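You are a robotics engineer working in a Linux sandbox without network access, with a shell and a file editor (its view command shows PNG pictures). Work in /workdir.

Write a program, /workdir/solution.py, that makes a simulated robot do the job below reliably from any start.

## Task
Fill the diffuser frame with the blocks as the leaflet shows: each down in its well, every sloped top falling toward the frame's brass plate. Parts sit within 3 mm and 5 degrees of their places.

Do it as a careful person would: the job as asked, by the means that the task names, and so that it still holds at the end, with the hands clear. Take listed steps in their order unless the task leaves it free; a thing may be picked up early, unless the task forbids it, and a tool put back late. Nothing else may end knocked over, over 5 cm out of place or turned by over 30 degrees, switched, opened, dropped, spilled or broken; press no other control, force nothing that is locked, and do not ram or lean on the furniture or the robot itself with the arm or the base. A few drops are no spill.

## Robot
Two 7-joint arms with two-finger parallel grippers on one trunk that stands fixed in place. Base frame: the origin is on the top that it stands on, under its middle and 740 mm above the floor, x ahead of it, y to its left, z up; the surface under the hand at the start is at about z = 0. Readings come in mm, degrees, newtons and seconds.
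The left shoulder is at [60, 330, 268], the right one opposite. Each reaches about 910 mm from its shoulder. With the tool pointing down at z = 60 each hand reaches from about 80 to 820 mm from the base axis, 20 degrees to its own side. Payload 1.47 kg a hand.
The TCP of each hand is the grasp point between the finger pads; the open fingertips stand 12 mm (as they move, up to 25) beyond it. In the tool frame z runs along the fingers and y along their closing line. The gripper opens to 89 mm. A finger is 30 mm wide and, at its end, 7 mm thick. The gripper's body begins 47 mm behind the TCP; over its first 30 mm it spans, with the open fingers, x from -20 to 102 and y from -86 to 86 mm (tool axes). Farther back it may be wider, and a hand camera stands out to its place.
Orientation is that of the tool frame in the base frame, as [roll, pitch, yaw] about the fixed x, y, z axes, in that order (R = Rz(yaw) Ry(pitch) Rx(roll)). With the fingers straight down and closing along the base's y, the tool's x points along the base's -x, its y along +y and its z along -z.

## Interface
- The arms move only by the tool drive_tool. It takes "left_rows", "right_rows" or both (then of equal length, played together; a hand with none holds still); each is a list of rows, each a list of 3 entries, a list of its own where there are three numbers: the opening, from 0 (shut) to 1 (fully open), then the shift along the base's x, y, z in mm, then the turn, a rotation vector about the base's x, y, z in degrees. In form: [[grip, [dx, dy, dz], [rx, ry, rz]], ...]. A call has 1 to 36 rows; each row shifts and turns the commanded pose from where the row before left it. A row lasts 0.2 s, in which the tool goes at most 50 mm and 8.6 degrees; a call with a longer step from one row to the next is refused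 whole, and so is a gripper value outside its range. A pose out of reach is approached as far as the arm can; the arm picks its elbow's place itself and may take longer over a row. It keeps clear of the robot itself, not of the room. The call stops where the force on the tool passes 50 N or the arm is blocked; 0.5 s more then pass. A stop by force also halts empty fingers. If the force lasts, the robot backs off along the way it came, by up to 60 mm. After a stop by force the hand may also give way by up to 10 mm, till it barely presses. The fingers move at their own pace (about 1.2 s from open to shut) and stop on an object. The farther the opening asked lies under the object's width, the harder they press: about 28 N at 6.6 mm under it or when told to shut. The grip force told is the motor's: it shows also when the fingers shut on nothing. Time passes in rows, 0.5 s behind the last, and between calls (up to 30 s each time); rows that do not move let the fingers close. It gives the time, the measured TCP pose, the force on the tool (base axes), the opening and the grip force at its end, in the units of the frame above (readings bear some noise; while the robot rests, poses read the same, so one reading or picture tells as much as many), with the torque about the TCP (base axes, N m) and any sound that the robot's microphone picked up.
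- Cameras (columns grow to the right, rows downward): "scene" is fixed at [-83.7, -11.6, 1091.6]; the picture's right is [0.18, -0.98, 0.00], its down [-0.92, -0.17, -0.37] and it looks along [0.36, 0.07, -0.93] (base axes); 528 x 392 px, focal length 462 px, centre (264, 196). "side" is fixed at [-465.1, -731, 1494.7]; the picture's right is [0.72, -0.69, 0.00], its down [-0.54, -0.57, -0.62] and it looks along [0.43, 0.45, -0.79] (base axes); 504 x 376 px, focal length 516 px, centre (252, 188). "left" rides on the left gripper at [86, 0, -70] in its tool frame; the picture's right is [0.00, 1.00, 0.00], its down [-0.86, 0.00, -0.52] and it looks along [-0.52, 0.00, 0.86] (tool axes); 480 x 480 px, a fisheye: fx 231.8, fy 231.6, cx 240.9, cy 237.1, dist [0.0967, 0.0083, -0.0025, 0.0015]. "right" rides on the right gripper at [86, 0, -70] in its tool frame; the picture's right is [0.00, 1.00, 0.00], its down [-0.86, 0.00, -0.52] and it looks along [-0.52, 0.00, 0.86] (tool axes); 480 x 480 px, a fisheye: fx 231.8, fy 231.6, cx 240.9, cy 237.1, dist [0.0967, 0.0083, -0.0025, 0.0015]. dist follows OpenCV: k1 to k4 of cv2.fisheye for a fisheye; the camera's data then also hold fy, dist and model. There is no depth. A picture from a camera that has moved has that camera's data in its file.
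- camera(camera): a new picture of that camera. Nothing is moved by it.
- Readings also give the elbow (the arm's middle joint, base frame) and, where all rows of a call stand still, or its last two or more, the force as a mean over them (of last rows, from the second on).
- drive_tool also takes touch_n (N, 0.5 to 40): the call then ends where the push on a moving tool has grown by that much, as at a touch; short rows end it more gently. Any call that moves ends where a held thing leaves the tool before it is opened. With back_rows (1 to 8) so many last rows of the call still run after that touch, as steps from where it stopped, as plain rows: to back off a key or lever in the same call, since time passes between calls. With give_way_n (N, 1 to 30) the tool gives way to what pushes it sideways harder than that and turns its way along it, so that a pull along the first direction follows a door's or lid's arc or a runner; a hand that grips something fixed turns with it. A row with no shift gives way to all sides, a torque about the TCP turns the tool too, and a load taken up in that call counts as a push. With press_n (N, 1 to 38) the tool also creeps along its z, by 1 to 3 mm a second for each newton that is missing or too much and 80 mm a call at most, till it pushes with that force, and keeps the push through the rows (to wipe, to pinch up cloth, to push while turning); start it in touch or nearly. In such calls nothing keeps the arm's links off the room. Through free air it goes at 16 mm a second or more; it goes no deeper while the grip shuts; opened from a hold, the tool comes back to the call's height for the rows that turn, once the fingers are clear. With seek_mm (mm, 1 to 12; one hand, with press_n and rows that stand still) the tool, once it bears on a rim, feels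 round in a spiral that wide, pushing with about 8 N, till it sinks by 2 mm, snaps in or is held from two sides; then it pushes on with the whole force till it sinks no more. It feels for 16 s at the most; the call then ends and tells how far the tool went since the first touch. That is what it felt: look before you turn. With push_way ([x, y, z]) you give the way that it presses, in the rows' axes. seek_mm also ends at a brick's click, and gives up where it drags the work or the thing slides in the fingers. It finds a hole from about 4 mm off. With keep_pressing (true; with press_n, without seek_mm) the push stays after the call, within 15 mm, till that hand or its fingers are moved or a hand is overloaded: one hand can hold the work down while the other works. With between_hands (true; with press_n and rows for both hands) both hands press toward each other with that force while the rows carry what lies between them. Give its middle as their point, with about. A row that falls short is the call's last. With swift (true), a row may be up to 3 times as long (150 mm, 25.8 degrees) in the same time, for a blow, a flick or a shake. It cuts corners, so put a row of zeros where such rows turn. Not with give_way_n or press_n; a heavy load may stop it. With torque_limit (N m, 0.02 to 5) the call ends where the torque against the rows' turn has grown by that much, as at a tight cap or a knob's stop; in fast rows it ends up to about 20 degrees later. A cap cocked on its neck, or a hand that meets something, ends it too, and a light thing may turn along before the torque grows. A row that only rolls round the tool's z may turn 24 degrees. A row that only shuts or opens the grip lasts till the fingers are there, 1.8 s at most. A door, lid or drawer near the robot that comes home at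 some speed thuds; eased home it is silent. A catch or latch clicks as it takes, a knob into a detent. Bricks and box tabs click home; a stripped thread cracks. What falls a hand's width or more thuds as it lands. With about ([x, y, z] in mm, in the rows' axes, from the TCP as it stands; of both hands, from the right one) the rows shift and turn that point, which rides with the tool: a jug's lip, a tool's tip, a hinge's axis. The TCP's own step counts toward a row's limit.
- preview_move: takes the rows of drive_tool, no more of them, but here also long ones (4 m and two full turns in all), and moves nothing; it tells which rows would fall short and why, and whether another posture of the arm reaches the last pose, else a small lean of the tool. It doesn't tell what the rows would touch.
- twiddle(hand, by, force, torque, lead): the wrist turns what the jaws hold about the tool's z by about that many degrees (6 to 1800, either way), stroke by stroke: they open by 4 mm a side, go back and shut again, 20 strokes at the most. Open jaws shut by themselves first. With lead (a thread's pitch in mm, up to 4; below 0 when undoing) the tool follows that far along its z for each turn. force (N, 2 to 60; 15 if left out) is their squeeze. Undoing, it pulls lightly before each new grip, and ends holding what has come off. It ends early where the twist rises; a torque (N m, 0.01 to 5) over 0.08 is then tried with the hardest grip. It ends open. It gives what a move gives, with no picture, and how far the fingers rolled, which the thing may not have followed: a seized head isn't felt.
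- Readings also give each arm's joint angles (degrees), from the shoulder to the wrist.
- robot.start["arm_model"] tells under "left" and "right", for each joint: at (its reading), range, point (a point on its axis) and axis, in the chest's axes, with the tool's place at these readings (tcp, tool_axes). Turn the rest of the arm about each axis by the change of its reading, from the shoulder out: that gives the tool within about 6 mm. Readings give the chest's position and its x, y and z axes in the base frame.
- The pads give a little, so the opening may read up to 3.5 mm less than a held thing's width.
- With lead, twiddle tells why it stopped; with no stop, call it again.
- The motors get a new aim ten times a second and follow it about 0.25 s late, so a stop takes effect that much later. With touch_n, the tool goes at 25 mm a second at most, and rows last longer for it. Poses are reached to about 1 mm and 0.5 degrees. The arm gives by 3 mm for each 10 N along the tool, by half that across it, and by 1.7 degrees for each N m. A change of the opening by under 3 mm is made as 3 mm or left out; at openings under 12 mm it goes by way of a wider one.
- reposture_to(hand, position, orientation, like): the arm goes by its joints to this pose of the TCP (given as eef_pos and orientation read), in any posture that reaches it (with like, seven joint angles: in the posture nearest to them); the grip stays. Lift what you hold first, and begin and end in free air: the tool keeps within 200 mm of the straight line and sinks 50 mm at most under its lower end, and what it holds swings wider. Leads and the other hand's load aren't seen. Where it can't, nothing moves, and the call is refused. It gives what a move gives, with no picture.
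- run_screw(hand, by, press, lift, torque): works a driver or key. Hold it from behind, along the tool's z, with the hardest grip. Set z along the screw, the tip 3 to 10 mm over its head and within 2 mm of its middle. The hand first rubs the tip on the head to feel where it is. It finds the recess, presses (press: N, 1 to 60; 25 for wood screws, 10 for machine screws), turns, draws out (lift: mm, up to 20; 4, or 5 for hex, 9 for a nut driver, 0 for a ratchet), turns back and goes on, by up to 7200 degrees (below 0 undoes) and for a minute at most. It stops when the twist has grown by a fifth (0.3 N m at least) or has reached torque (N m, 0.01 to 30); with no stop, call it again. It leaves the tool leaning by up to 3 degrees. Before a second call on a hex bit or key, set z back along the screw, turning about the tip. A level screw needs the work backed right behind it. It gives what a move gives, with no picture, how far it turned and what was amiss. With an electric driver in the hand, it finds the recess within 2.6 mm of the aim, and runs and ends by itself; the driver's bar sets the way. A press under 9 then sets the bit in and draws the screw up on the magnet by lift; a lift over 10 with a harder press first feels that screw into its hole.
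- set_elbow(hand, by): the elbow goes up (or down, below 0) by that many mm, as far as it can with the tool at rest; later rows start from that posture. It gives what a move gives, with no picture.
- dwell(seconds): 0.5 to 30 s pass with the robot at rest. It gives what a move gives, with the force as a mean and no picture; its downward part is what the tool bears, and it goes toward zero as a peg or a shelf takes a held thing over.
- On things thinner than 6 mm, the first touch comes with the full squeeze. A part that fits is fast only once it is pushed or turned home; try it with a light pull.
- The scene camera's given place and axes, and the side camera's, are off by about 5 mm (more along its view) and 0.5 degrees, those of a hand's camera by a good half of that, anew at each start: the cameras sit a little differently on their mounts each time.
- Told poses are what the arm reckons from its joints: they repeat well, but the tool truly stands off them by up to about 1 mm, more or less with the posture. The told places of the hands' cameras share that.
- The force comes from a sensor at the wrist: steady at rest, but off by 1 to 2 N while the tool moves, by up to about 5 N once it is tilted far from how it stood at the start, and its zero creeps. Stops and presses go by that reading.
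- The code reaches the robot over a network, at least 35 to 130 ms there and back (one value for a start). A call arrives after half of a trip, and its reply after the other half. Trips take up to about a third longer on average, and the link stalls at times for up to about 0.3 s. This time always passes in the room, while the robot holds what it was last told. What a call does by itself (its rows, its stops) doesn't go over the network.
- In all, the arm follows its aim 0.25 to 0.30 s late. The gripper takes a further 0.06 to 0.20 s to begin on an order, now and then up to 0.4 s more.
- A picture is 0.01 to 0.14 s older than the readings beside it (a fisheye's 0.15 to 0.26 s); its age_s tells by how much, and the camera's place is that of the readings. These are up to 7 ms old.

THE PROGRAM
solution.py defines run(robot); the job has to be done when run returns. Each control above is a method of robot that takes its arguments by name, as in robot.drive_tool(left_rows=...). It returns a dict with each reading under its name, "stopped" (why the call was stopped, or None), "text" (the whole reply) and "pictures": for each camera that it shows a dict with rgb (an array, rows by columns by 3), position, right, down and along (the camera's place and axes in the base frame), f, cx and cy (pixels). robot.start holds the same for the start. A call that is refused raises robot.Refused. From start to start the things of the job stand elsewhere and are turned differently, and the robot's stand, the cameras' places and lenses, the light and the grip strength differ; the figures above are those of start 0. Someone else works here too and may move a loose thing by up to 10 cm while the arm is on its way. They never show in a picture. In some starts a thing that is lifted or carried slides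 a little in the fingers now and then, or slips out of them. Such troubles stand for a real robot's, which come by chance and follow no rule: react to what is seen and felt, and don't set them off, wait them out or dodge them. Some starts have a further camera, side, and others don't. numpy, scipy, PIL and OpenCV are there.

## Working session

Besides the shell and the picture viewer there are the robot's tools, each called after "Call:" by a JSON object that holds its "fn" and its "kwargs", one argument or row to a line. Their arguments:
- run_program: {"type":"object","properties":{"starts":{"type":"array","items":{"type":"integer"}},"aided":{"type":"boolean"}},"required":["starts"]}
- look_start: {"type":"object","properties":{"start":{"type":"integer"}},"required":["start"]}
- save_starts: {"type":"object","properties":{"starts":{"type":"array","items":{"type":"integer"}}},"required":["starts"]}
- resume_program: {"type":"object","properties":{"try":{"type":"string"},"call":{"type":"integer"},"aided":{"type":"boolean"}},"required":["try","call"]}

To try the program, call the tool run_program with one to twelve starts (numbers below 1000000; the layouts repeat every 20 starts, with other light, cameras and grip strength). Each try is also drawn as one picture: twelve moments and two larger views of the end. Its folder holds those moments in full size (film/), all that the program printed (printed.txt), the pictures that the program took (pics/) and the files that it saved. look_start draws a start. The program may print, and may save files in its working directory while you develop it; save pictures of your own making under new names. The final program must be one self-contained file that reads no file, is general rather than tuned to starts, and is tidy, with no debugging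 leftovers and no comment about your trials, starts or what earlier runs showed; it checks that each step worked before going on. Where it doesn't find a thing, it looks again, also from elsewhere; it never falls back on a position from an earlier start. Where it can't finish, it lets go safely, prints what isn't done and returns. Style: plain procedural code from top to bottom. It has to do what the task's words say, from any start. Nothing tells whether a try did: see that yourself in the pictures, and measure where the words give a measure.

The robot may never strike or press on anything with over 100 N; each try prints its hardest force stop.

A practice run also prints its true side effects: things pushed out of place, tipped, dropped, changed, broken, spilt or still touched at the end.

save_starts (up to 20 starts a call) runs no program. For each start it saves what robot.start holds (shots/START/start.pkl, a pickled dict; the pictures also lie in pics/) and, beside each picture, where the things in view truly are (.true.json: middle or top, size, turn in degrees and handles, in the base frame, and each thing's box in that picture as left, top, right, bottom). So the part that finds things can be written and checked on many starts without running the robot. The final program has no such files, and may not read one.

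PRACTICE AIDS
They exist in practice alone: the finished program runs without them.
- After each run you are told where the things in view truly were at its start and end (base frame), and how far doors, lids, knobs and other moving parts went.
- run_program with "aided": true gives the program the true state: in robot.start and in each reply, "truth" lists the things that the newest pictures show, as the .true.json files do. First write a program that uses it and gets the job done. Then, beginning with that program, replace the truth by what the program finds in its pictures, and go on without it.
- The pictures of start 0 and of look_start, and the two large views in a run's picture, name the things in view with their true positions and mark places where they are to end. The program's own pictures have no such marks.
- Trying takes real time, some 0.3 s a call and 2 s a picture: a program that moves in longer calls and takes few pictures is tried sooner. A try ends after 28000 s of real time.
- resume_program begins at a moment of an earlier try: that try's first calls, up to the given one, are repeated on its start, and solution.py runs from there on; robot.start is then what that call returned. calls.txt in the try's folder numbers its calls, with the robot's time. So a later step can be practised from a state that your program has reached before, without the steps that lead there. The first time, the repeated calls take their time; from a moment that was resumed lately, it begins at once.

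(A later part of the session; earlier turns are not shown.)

View /workdir/runs/033_start3878/film.png

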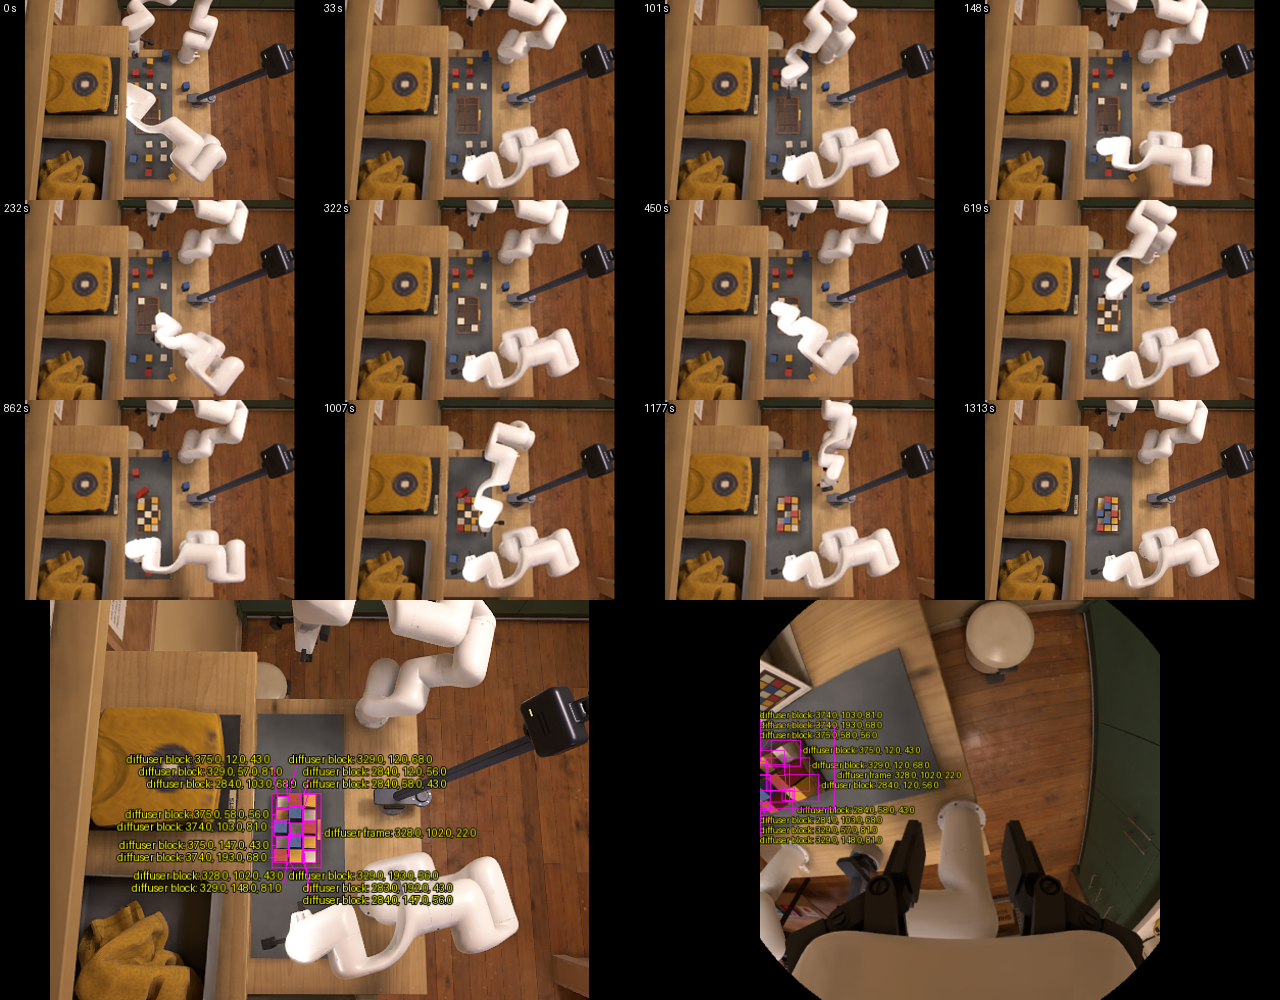

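Call:
{"fn": "run_program", "kwargs": {
  "starts": [4100,4221,4342,4463,4584,4605,4726,4847,4968,5089]
}}

```text
start 4100: the program ran to its end; ended at 1762 s after 920 calls; force stops 0; side effects: none; picture: runs/034_start4100/film.png
truly, at the start (base frame, mm): diffuser block middle [274.0, -93.0, 31.0], turned -94.0 degrees; diffuser block middle [369.0, 382.0, 44.0], turned 89.0 degrees; diffuser block middle [369.0, -178.0, 56.0], turned 6.0 degrees; diffuser block middle [369.0, 297.0, 31.0], turned -175.0 degrees; diffuser block middle [369.0, -263.0, 44.0], turned -90.0 degrees; diffuser block middle [464.0, -93.0, 44.0], turned 2.0 degrees; diffuser block middle [245.0, -308.0, 69.0], turned 31.0 degrees; diffuser block middle [274.0, 382.0, 31.0], turned -93.0 degrees; diffuser block middle [464.0, 382.0, 69.0], turned -6.0 degrees; diffuser block middle [464.0, -178.0, 56.0], turned -177.0 degrees; diffuser block middle [369.0, 467.0, 56.0], turned -94.0 degrees; diffuser block middle [274.0, 297.0, 31.0], turned -174.0 degrees; diffuser block middle [137.0, -149.0, 20.0], turned 174.0 degrees; diffuser block middle [249.0, 577.0, 20.0], turned 6.0 degrees; diffuser block middle [369.0, -93.0, 31.0], turned -180.0 degrees; diffuser leaflet middle [624.0, 102.0, 133.0], turned -90.0 degrees
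truly, at the end (base frame, mm): diffuser block middle [334.0, 58.0, 43.0], turned -90.0 degrees; diffuser block middle [334.0, 147.0, 56.0], turned -89.0 degrees; diffuser block middle [380.0, 12.0, 68.0], turned -90.0 degrees; diffuser block middle [333.0, 192.0, 43.0], turned -90.0 degrees; diffuser block middle [333.0, 11.0, 56.0], turned -90.0 degrees; diffuser block middle [425.0, 57.0, 56.0], turned -90.0 degrees; diffuser block middle [379.0, 57.0, 81.0], turned -90.0 degrees; diffuser block middle [379.0, 102.0, 43.0], turned -90.0 degrees; diffuser block middle [379.0, 147.0, 81.0], turned -90.0 degrees; diffuser block middle [334.0, 102.0, 68.0], turned -90.0 degrees; diffuser block middle [424.0, 193.0, 68.0], turned -90.0 degrees; diffuser block middle [424.0, 148.0, 43.0], turned -90.0 degrees; diffuser block middle [424.0, 103.0, 81.0], turned -90.0 degrees; diffuser block middle [379.0, 193.0, 56.0], turned -90.0 degrees; diffuser block middle [424.0, 12.0, 43.0], turned -90.0 degrees; diffuser frame middle [378.0, 102.0, 22.0], turned -90.0 degrees
Looking again: the left arm stopped on its way: stopped (left hand): the held thing left the tool; the commanded pose is now the measured one
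Looking again: the right arm stopped on its way: stopped (right hand): the held thing left the tool; the commanded pose is now the measured one
Looking again: the left hand stopped on its way up: stopped in row 6 (left hand): the held thing left the tool; the commanded pose is now the measured one
Looking again: the right hand stopped on its way up: stopped in row 6 (right hand): the held thing left the tool; the commanded pose is now the measured one
Looking again: the right hand stopped on its way up: stopped in row 6 (right hand): the held thing left the tool; the commanded pose is now the measured one
All blocks are in their wells.

start 4221: the program ran to its end; ended at 1462 s after 762 calls; force stops 0; side effects: none; picture: runs/034_start4221/film.png
truly, at the start (base frame, mm): diffuser block middle [224.0, -93.0, 31.0], turned -94.0 degrees; diffuser block middle [319.0, 382.0, 44.0], turned 89.0 degrees; diffuser block middle [319.0, -178.0, 56.0], turned 6.0 degrees; diffuser block middle [319.0, 297.0, 31.0], turned -175.0 degrees; diffuser block middle [319.0, -263.0, 44.0], turned -90.0 degrees; diffuser block middle [402.0, -73.0, 44.0], turned -51.0 degrees; diffuser block middle [76.0, -95.0, 61.0], turned 61.0 degrees; diffuser block middle [224.0, 382.0, 31.0], turned -93.0 degrees; diffuser block middle [414.0, 382.0, 69.0], turned -6.0 degrees; diffuser block middle [414.0, -178.0, 56.0], turned -177.0 degrees; diffuser block middle [319.0, 467.0, 56.0], turned -94.0 degrees; diffuser block middle [224.0, 297.0, 31.0], turned -174.0 degrees; diffuser block middle [88.0, -196.0, 61.0], turned -163.0 degrees; diffuser block middle [121.0, 446.0, 20.0], turned 37.0 degrees; diffuser block middle [319.0, -93.0, 31.0], turned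 -180.0 degrees; diffuser leaflet middle [586.0, 113.0, 133.0], turned -90.0 degrees
truly, at the end (base frame, mm): diffuser block middle [284.0, 57.0, 43.0], turned -90.0 degrees; diffuser block middle [329.0, 193.0, 56.0], turned -90.0 degrees; diffuser block middle [329.0, 12.0, 68.0], turned -90.0 degrees; diffuser block middle [283.0, 193.0, 43.0], turned -90.0 degrees; diffuser block middle [284.0, 12.0, 56.0], turned -90.0 degrees; diffuser block middle [375.0, 58.0, 56.0], turned -90.0 degrees; diffuser block middle [329.0, 57.0, 81.0], turned -90.0 degrees; diffuser block middle [329.0, 102.0, 43.0], turned -90.0 degrees; diffuser block middle [329.0, 148.0, 81.0], turned -90.0 degrees; diffuser block middle [284.0, 103.0, 68.0], turned -89.0 degrees; diffuser block middle [374.0, 193.0, 68.0], turned -90.0 degrees; diffuser block middle [375.0, 148.0, 43.0], turned -90.0 degrees; diffuser block middle [374.0, 102.0, 81.0], turned -90.0 degrees; diffuser block middle [284.0, 148.0, 56.0], turned -90.0 degrees; diffuser block middle [375.0, 12.0, 43.0], turned -90.0 degrees; diffuser frame middle [329.0, 102.0, 22.0], turned -90.0 degrees
Looking again: the right hand stopped on its way up: stopped in row 8 (right hand): the held thing left the tool; the commanded pose is now the measured one
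Looking again: the right arm stopped on its way: stopped (right hand): the held thing left the tool; the commanded pose is now the measured one
Looking again: the left hand stopped on its way up: stopped in row 7 (left hand): the held thing left the tool; the commanded pose is now the measured one
All blocks are in their wells.

start 4342: the program ran to its end; ended at 966 s after 512 calls; force stops 0; side effects: none; picture: runs/034_start4342/film.png
truly, at the start (base frame, mm): diffuser block middle [274.0, -143.0, 31.0], turned -94.0 degrees; diffuser block middle [369.0, 332.0, 44.0], turned 89.0 degrees; diffuser block middle [369.0, -228.0, 56.0], turned 6.0 degrees; diffuser block middle [369.0, 247.0, 31.0], turned -175.0 degrees; diffuser block middle [369.0, -313.0, 44.0], turned -90.0 degrees; diffuser block middle [446.0, -124.0, 44.0], turned 146.0 degrees; diffuser block middle [110.0, -154.0, 20.0], turned -88.0 degrees; diffuser block middle [274.0, 332.0, 31.0], turned -93.0 degrees; diffuser block middle [464.0, 332.0, 69.0], turned -6.0 degrees; diffuser block middle [464.0, -228.0, 56.0], turned -177.0 degrees; diffuser block middle [369.0, 417.0, 56.0], turned -94.0 degrees; diffuser block middle [274.0, 247.0, 31.0], turned -174.0 degrees; diffuser block middle [253.0, -217.0, 69.0], turned 47.0 degrees; diffuser block middle [232.0, 423.0, 44.0], turned -109.0 degrees; diffuser block middle [369.0, -143.0, 31.0], turned -180.0 degrees; diffuser leaflet middle [624.0, 52.0, 133.0], turned -90.0 degrees
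truly, at the end (base frame, mm): diffuser block middle [334.0, 6.0, 43.0], turned -90.0 degrees; diffuser block middle [379.0, 143.0, 56.0], turned -90.0 degrees; diffuser block middle [380.0, -38.0, 68.0], turned -90.0 degrees; diffuser block middle [334.0, 142.0, 43.0], turned -90.0 degrees; diffuser block middle [334.0, -39.0, 56.0], turned -90.0 degrees; diffuser block middle [425.0, 7.0, 56.0], turned -90.0 degrees; diffuser block middle [424.0, 52.0, 81.0], turned -90.0 degrees; diffuser block middle [379.0, 51.0, 43.0], turned -90.0 degrees; diffuser block middle [379.0, 97.0, 81.0], turned -90.0 degrees; diffuser block middle [334.0, 52.0, 68.0], turned -90.0 degrees; diffuser block middle [425.0, 142.0, 68.0], turned -90.0 degrees; diffuser block middle [424.0, 97.0, 43.0], turned -90.0 degrees; diffuser block middle [380.0, 7.0, 81.0], turned -90.0 degrees; diffuser block middle [334.0, 97.0, 56.0], turned -90.0 degrees; diffuser block middle [425.0, -39.0, 43.0], turned -90.0 degrees
All blocks are in their wells.

start 4463: the program ran to its end; ended at 1373 s after 725 calls; force stops 0; side effects: none; picture: runs/034_start4463/film.png
truly, at the start (base frame, mm): diffuser block middle [274.0, -93.0, 31.0], turned -94.0 degrees; diffuser block middle [369.0, 382.0, 44.0], turned 89.0 degrees; diffuser block middle [369.0, -178.0, 56.0], turned 6.0 degrees; diffuser block middle [369.0, 297.0, 31.0], turned -175.0 degrees; diffuser block middle [172.0, -40.0, 20.0], turned -69.0 degrees; diffuser block middle [462.0, -72.0, 44.0], turned -172.0 degrees; diffuser block middle [238.0, -296.0, 69.0], turned -69.0 degrees; diffuser block middle [274.0, 382.0, 31.0], turned -93.0 degrees; diffuser block middle [464.0, 382.0, 69.0],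 turned -6.0 degrees; diffuser block middle [464.0, -178.0, 56.0], turned -177.0 degrees; diffuser block middle [369.0, 467.0, 56.0], turned -94.0 degrees; diffuser block middle [274.0, 297.0, 31.0], turned -174.0 degrees; diffuser block middle [136.0, -225.0, 20.0], turned 105.0 degrees; diffuser block middle [229.0, 479.0, 44.0], turned 84.0 degrees; diffuser block middle [369.0, -93.0, 31.0], turned -180.0 degrees; diffuser frame middle [378.0, 102.0, 22.0], turned -90.0 degrees
truly, at the end (base frame, mm): diffuser block middle [333.0, 57.0, 43.0], turned -90.0 degrees; diffuser block middle [378.0, 193.0, 56.0], turned -90.0 degrees; diffuser block middle [379.0, 12.0, 68.0], turned -90.0 degrees; diffuser block middle [333.0, 192.0, 43.0], turned -90.0 degrees; diffuser block middle [334.0, 12.0, 56.0], turned -90.0 degrees; diffuser block middle [425.0, 57.0, 56.0], turned -90.0 degrees; diffuser block middle [379.0, 57.0, 81.0], turned -90.0 degrees; diffuser block middle [379.0, 102.0, 43.0], turned -90.0 degrees; diffuser block middle [379.0, 148.0, 81.0], turned -90.0 degrees; diffuser block middle [333.0, 103.0, 68.0], turned -90.0 degrees; diffuser block middle [424.0, 192.0, 68.0], turned -90.0 degrees; diffuser block middle [424.0, 148.0, 43.0], turned -90.0 degrees; diffuser block middle [425.0, 102.0, 81.0], turned -90.0 degrees; diffuser block middle [334.0, 147.0, 56.0], turned -89.0 degrees; diffuser block middle [425.0, 11.0, 43.0], turned -90.0 degrees; diffuser frame middle [379.0, 102.0, 22.0], turned -90.0 degrees
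Looking again: the white block or one near it is not where it was
Looking again: the left hand stopped on its way up: stopped in row 8 (left hand): the held thing left the tool; the commanded pose is now the measured one
Looking again: the right arm stopped on its way: stopped (right hand): the held thing left the tool; the commanded pose is now the measured one
All blocks are in their wells.

start 4584: the program ran to its end; ended at 1535 s after 838 calls; force stops 0; side effects: none; picture: runs/034_start4584/film.png
truly, at the start (base frame, mm): diffuser block middle [224.0, -93.0, 31.0], turned -94.0 degrees; diffuser block middle [319.0, 382.0, 44.0], turned 89.0 degrees; diffuser block middle [319.0, -178.0, 56.0], turned 6.0 degrees; diffuser block middle [319.0, 297.0, 31.0], turned -175.0 degrees; diffuser block middle [319.0, -263.0, 44.0], turned -90.0 degrees; diffuser block middle [414.0, -93.0, 44.0], turned 2.0 degrees; diffuser block middle [167.0, -197.0, 69.0], turned -48.0 degrees; diffuser block middle [224.0, 382.0, 31.0], turned -93.0 degrees; diffuser block middle [414.0, 382.0, 69.0], turned -6.0 degrees; diffuser block middle [414.0, -178.0, 56.0], turned -177.0 degrees; diffuser block middle [319.0, 467.0, 56.0], turned -94.0 degrees; diffuser block middle [224.0, 297.0, 31.0], turned -174.0 degrees; diffuser block middle [224.0, -263.0, 69.0], turned 173.0 degrees; diffuser block middle [182.0, 474.0, 44.0], turned -77.0 degrees; diffuser block middle [319.0, -93.0, 31.0], turned -180.0 degrees; diffuser leaflet middle [574.0, 102.0, 133.0], turned -90.0 degrees
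truly, at the end (base frame, mm): diffuser block middle [284.0, 57.0, 43.0], turned -90.0 degrees; diffuser block middle [329.0, 193.0, 56.0], turned -90.0 degrees; diffuser block middle [284.0, 103.0, 68.0], turned -90.0 degrees; diffuser block middle [375.0, 147.0, 43.0], turned -90.0 degrees; diffuser block middle [284.0, 12.0, 56.0], turned -90.0 degrees; diffuser block middle [374.0, 57.0, 56.0], turned -90.0 degrees; diffuser block middle [374.0, 102.0, 81.0], turned -90.0 degrees; diffuser block middle [329.0, 102.0, 43.0], turned -90.0 degrees; diffuser block middle [329.0, 147.0, 81.0], turned -90.0 degrees; diffuser block middle [329.0, 12.0, 68.0], turned -90.0 degrees; diffuser block middle [374.0, 193.0, 68.0], turned -90.0 degrees; diffuser block middle [284.0, 192.0, 43.0], turned -90.0 degrees; diffuser block middle [329.0, 58.0, 81.0], turned -90.0 degrees; diffuser block middle [284.0, 148.0, 56.0], turned -91.0 degrees; diffuser block middle [375.0, 11.0, 43.0], turned -90.0 degrees; diffuser frame middle [329.0, 102.0, 22.0], turned -90.0 degrees
Looking again: the white block or one near it is not where it was
Looking again: the block slipped out of the left hand
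Looking again: the left arm stopped on its way: stopped (left hand): the held thing left the tool; the commanded pose is now the measured one
Looking again: the right hand stopped on its way up: stopped in row 8 (right hand): the held thing left the tool; the commanded pose is now the measured one
Looking again: the right arm stopped on its way: stopped (right hand): the held thing left the tool; the commanded pose is now the measured one
Looking again: the right arm stopped on its way: stopped (right hand): the held thing left the tool; the commanded pose is now the measured one
All blocks are in their wells.

start 4605: the program ran to its end; ended at 1376 s after 691 calls; force stops 0; side effects: none; picture: runs/034_start4605/film.png
truly, at the start (base frame, mm): diffuser block middle [224.0, -93.0, 31.0], turned -94.0 degrees; diffuser block middle [319.0, 382.0, 44.0], turned 89.0 degrees; diffuser block middle [319.0, -178.0, 56.0], turned 6.0 degrees; diffuser block middle [319.0, 297.0, 31.0], turned -175.0 degrees; diffuser block middle [319.0, -263.0, 44.0], turned -90.0 degrees; diffuser block middle [414.0, -93.0, 44.0], turned 2.0 degrees; diffuser block middle [77.0, -204.0, 61.0], turned -112.0 degrees; diffuser block middle [224.0, 382.0, 31.0], turned -93.0 degrees; diffuser block middle [414.0, 382.0, 69.0], turned -6.0 degrees; diffuser block middle [414.0, -178.0, 56.0], turned -177.0 degrees; diffuser block middle [154.0, 584.0, 20.0], turned -153.0 degrees; diffuser block middle [224.0, 297.0, 31.0], turned -174.0 degrees; diffuser block middle [85.0, -155.0, 20.0], turned 147.0 degrees; diffuser block middle [124.0, 438.0, 20.0], turned -64.0 degrees; diffuser block middle [319.0, -93.0, 31.0], turned -180.0 degrees; diffuser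 frame middle [328.0, 102.0, 22.0], turned -90.0 degrees
truly, at the end (base frame, mm): diffuser block middle [284.0, 57.0, 43.0], turned -90.0 degrees; diffuser block middle [329.0, 193.0, 56.0], turned -90.0 degrees; diffuser block middle [329.0, 13.0, 68.0], turned -90.0 degrees; diffuser block middle [283.0, 193.0, 43.0], turned -90.0 degrees; diffuser block middle [284.0, 12.0, 56.0], turned -90.0 degrees; diffuser block middle [375.0, 58.0, 56.0], turned -90.0 degrees; diffuser block middle [330.0, 58.0, 81.0], turned -90.0 degrees; diffuser block middle [374.0, 147.0, 43.0], turned -90.0 degrees; diffuser block middle [329.0, 147.0, 81.0], turned -90.0 degrees; diffuser block middle [284.0, 103.0, 68.0], turned -90.0 degrees; diffuser block middle [374.0, 193.0, 68.0], turned -90.0 degrees; diffuser block middle [329.0, 102.0, 43.0], turned -90.0 degrees; diffuser block middle [374.0, 102.0, 81.0], turned -90.0 degrees; diffuser block middle [284.0, 147.0, 56.0], turned -90.0 degrees; diffuser block middle [375.0, 12.0, 43.0], turned -90.0 degrees; diffuser frame middle [329.0, 102.0, 22.0], turned -90.0 degrees
Looking again: the white block can't be taken to its place in this grip
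All blocks are in their wells.

start 4726: the program ran to its end; ended at 1074 s after 541 calls; force stops 0; side effects: none; picture: runs/034_start4726/film.png
truly, at the start (base frame, mm): diffuser block middle [274.0, -243.0, 31.0], turned -94.0 degrees; diffuser block middle [369.0, 232.0, 44.0], turned 89.0 degrees; diffuser block middle [369.0, -328.0, 56.0], turned 6.0 degrees; diffuser block middle [369.0, 147.0, 31.0], turned -175.0 degrees; diffuser block middle [369.0, -413.0, 44.0], turned -90.0 degrees; diffuser block middle [464.0, -243.0, 44.0], turned 2.0 degrees; diffuser block middle [162.0, -460.0, 61.0], turned -16.0 degrees; diffuser block middle [274.0, 232.0, 31.0], turned -93.0 degrees; diffuser block middle [464.0, 232.0, 69.0], turned -6.0 degrees; diffuser block middle [464.0, -328.0, 56.0], turned -177.0 degrees; diffuser block middle [369.0, 317.0, 56.0], turned -94.0 degrees; diffuser block middle [274.0, 147.0, 31.0], turned -174.0 degrees; diffuser block middle [148.0, -248.0, 20.0], turned 51.0 degrees; diffuser block middle [264.0, 395.0, 39.0], turned 71.0 degrees; diffuser block middle [369.0, -243.0, 31.0], turned -180.0 degrees; diffuser leaflet middle [624.0, -48.0, 133.0], turned -90.0 degrees
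truly, at the end (base frame, mm): diffuser block middle [334.0, -93.0, 43.0], turned -90.0 degrees; diffuser block middle [380.0, 43.0, 56.0], turned -90.0 degrees; diffuser block middle [380.0, -138.0, 68.0], turned -90.0 degrees; diffuser block middle [334.0, 43.0, 43.0], turned -90.0 degrees; diffuser block middle [334.0, -138.0, 56.0], turned -90.0 degrees; diffuser block middle [425.0, -93.0, 56.0], turned -90.0 degrees; diffuser block middle [380.0, -93.0, 81.0], turned -90.0 degrees; diffuser block middle [380.0, -48.0, 43.0], turned -90.0 degrees; diffuser block middle [379.0, -3.0, 81.0], turned -91.0 degrees; diffuser block middle [334.0, -48.0, 68.0], turned -90.0 degrees; diffuser block middle [425.0, 43.0, 68.0], turned -90.0 degrees; diffuser block middle [425.0, -3.0, 43.0], turned -90.0 degrees; diffuser block middle [425.0, -47.0, 81.0], turned -90.0 degrees; diffuser block middle [334.0, -3.0, 56.0], turned -90.0 degrees; diffuser block middle [425.0, -138.0, 43.0], turned -90.0 degrees
All blocks are in their wells.

start 4847: the program ran to its end; ended at 968 s after 488 calls; force stops 0; side effects: none; picture: runs/034_start4847/film.png
truly, at the start (base frame, mm): diffuser block middle [224.0, -93.0, 31.0], turned -94.0 degrees; diffuser block middle [168.0, 339.0, 44.0], turned -10.0 degrees; diffuser block middle [319.0, -178.0, 56.0], turned 6.0 degrees; diffuser block middle [319.0, 297.0, 31.0], turned -175.0 degrees; diffuser block middle [319.0, -263.0, 44.0], turned -90.0 degrees; diffuser block middle [414.0, -93.0, 44.0], turned 2.0 degrees; diffuser block middle [181.0, -161.0, 69.0], turned 125.0 degrees; diffuser block middle [224.0, 382.0, 31.0], turned -93.0 degrees; diffuser block middle [414.0, 382.0,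 69.0], turned -6.0 degrees; diffuser block middle [414.0, -178.0, 56.0], turned -177.0 degrees; diffuser block middle [319.0, 467.0, 56.0], turned -94.0 degrees; diffuser block middle [224.0, 297.0, 31.0], turned -174.0 degrees; diffuser block middle [222.0, -349.0, 61.0], turned 165.0 degrees; diffuser block middle [185.0, 518.0, 44.0], turned 65.0 degrees; diffuser block middle [319.0, -93.0, 31.0], turned -180.0 degrees; diffuser leaflet middle [574.0, 102.0, 133.0], turned -90.0 degrees
truly, at the end (base frame, mm): diffuser block middle [283.0, 56.0, 43.0], turned -90.0 degrees; diffuser block middle [283.0, 12.0, 56.0], turned -90.0 degrees; diffuser block middle [329.0, 12.0, 68.0], turned -90.0 degrees; diffuser block middle [283.0, 192.0, 43.0], turned -90.0 degrees; diffuser block middle [284.0, 148.0, 56.0], turned -90.0 degrees; diffuser block middle [375.0, 57.0, 56.0], turned -90.0 degrees; diffuser block middle [330.0, 57.0, 81.0], turned -90.0 degrees; diffuser block middle [329.0, 102.0, 43.0], turned -90.0 degrees; diffuser block middle [329.0, 148.0, 81.0], turned -90.0 degrees; diffuser block middle [284.0, 102.0, 68.0], turned -90.0 degrees; diffuser block middle [375.0, 192.0, 68.0], turned -90.0 degrees; diffuser block middle [374.0, 148.0, 43.0], turned -90.0 degrees; diffuser block middle [374.0, 103.0, 81.0], turned -90.0 degrees; diffuser block middle [329.0, 193.0, 56.0], turned -90.0 degrees; diffuser block middle [374.0, 11.0, 43.0], turned -90.0 degrees; diffuser frame middle [329.0, 102.0, 22.0], turned -90.0 degrees
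All blocks are in their wells.

start 4968: the program ran to its end; ended at 1074 s after 541 calls; force stops 0; side effects: none; picture: runs/034_start4968/film.png
truly, at the start (base frame, mm): diffuser block middle [274.0, -243.0, 31.0], turned -94.0 degrees; diffuser block middle [369.0, 232.0, 44.0], turned 89.0 degrees; diffuser block middle [369.0, -328.0, 56.0], turned 6.0 degrees; diffuser block middle [369.0, 147.0, 31.0], turned -175.0 degrees; diffuser block middle [369.0, -413.0, 44.0], turned -90.0 degrees; diffuser block middle [441.0, -230.0, 44.0], turned -131.0 degrees; diffuser block middle [234.0, -388.0, 69.0], turned -95.0 degrees; diffuser block middle [274.0, 232.0, 31.0], turned -93.0 degrees; diffuser block middle [464.0, 232.0, 69.0], turned -6.0 degrees; diffuser block middle [464.0, -328.0, 56.0], turned -177.0 degrees; diffuser block middle [222.0, 317.0, 56.0], turned 120.0 degrees; diffuser block middle [274.0, 147.0, 31.0], turned -174.0 degrees; diffuser block middle [144.0, -452.0, 61.0], turned -112.0 degrees; diffuser block middle [267.0, 424.0, 20.0], turned 176.0 degrees; diffuser block middle [369.0, -243.0, 31.0], turned -180.0 degrees; diffuser frame middle [378.0, -48.0, 22.0], turned -90.0 degrees
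truly, at the end (base frame, mm): diffuser block middle [334.0, -93.0, 43.0], turned -89.0 degrees; diffuser block middle [379.0, 43.0, 56.0], turned -90.0 degrees; diffuser block middle [379.0, -139.0, 68.0], turned -90.0 degrees; diffuser block middle [333.0, 43.0, 43.0], turned -90.0 degrees; diffuser block middle [334.0, -138.0, 56.0], turned -90.0 degrees; diffuser block middle [424.0, -94.0, 56.0], turned -90.0 degrees; diffuser block middle [380.0, -94.0, 81.0], turned -90.0 degrees; diffuser block middle [379.0, -48.0, 43.0], turned -90.0 degrees; diffuser block middle [379.0, -3.0, 81.0], turned -90.0 degrees; diffuser block middle [334.0, -48.0, 68.0], turned -90.0 degrees; diffuser block middle [424.0, 42.0, 68.0], turned -90.0 degrees; diffuser block middle [424.0, -3.0, 43.0], turned -90.0 degrees; diffuser block middle [424.0, -48.0, 81.0], turned -90.0 degrees; diffuser block middle [334.0, -3.0, 56.0], turned -90.0 degrees; diffuser block middle [425.0, -138.0, 43.0], turned -90.0 degrees
All blocks are in their wells.

start 5089: the program ran to its end; ended at 1156 s after 571 calls; force stops 0; side effects: none; picture: runs/034_start5089/film.png
truly, at the start (base frame, mm): diffuser block middle [224.0, -93.0, 31.0], turned -94.0 degrees; diffuser block middle [319.0, 382.0, 44.0], turned 89.0 degrees; diffuser block middle [319.0, -178.0, 56.0], turned 6.0 degrees; diffuser block middle [319.0, 297.0, 31.0], turned -175.0 degrees; diffuser block middle [122.0, -2.0, 20.0], turned -118.0 degrees; diffuser block middle [431.0, -70.0, 44.0], turned -70.0 degrees; diffuser block middle [74.0, -207.0, 20.0], turned 6.0 degrees; diffuser block middle [224.0, 382.0, 31.0], turned -93.0 degrees; diffuser block middle [414.0, 382.0, 69.0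], turned -6.0 degrees; diffuser block middle [414.0, -178.0, 56.0], turned -177.0 degrees; diffuser block middle [319.0, 467.0, 56.0], turned -94.0 degrees; diffuser block middle [224.0, 297.0, 31.0], turned -174.0 degrees; diffuser block middle [283.0, -351.0, 61.0], turned 167.0 degrees; diffuser block middle [168.0, 515.0, 44.0], turned 92.0 degrees; diffuser block middle [319.0, -93.0, 31.0], turned -180.0 degrees; diffuser leaflet middle [574.0, 102.0, 133.0], turned -90.0 degrees
truly, at the end (base frame, mm): diffuser block middle [283.0, 57.0, 43.0], turned -90.0 degrees; diffuser block middle [329.0, 192.0, 56.0], turned -90.0 degrees; diffuser block middle [329.0, 12.0, 68.0], turned -90.0 degrees; diffuser block middle [284.0, 192.0, 43.0], turned -90.0 degrees; diffuser block middle [284.0, 12.0, 56.0], turned -90.0 degrees; diffuser block middle [375.0, 57.0, 56.0], turned -90.0 degrees; diffuser block middle [375.0, 102.0, 81.0], turned -90.0 degrees; diffuser block middle [329.0, 102.0, 43.0], turned -90.0 degrees; diffuser block middle [329.0, 148.0, 81.0], turned -90.0 degrees; diffuser block middle [284.0, 103.0, 68.0], turned -90.0 degrees; diffuser block middle [374.0, 193.0, 68.0], turned -90.0 degrees; diffuser block middle [375.0, 147.0, 43.0], turned -90.0 degrees; diffuser block middle [330.0, 56.0, 81.0], turned -90.0 degrees; diffuser block middle [284.0, 147.0, 56.0], turned -90.0 degrees; diffuser block middle [374.0, 12.0, 43.0], turned -90.0 degrees; diffuser frame middle [329.0, 102.0, 22.0], turned -90.0 degrees
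All blocks are in their wells.
```

```bash
cd /workdir && md5sum solution.py runs/03[34]_*/solution.py | cut -c1-32 | sort | uniq -c; for p in "left the tool|slipped out" "not where it was" "in this grip" "did not get down" "All blocks are"; do echo "$p: $(cat runs/03[34]_*/printed.txt | grep -cE "$p") lines in $(grep -lE "$p" runs/03[34]_*/printed.txt | wc -l) tries"; done; grep -nE "open\(|pickle|truth|import os|_log|development" solution.py | head
```

```text
     21 5f18eec496733aed41bc5e609a2a2308
left the tool|slipped out: 24 lines in 9 tries
not where it was: 6 lines in 6 tries
in this grip: 2 lines in 2 tries
did not get down: 1 lines in 1 tries
All blocks are: 20 lines in 20 tries
```

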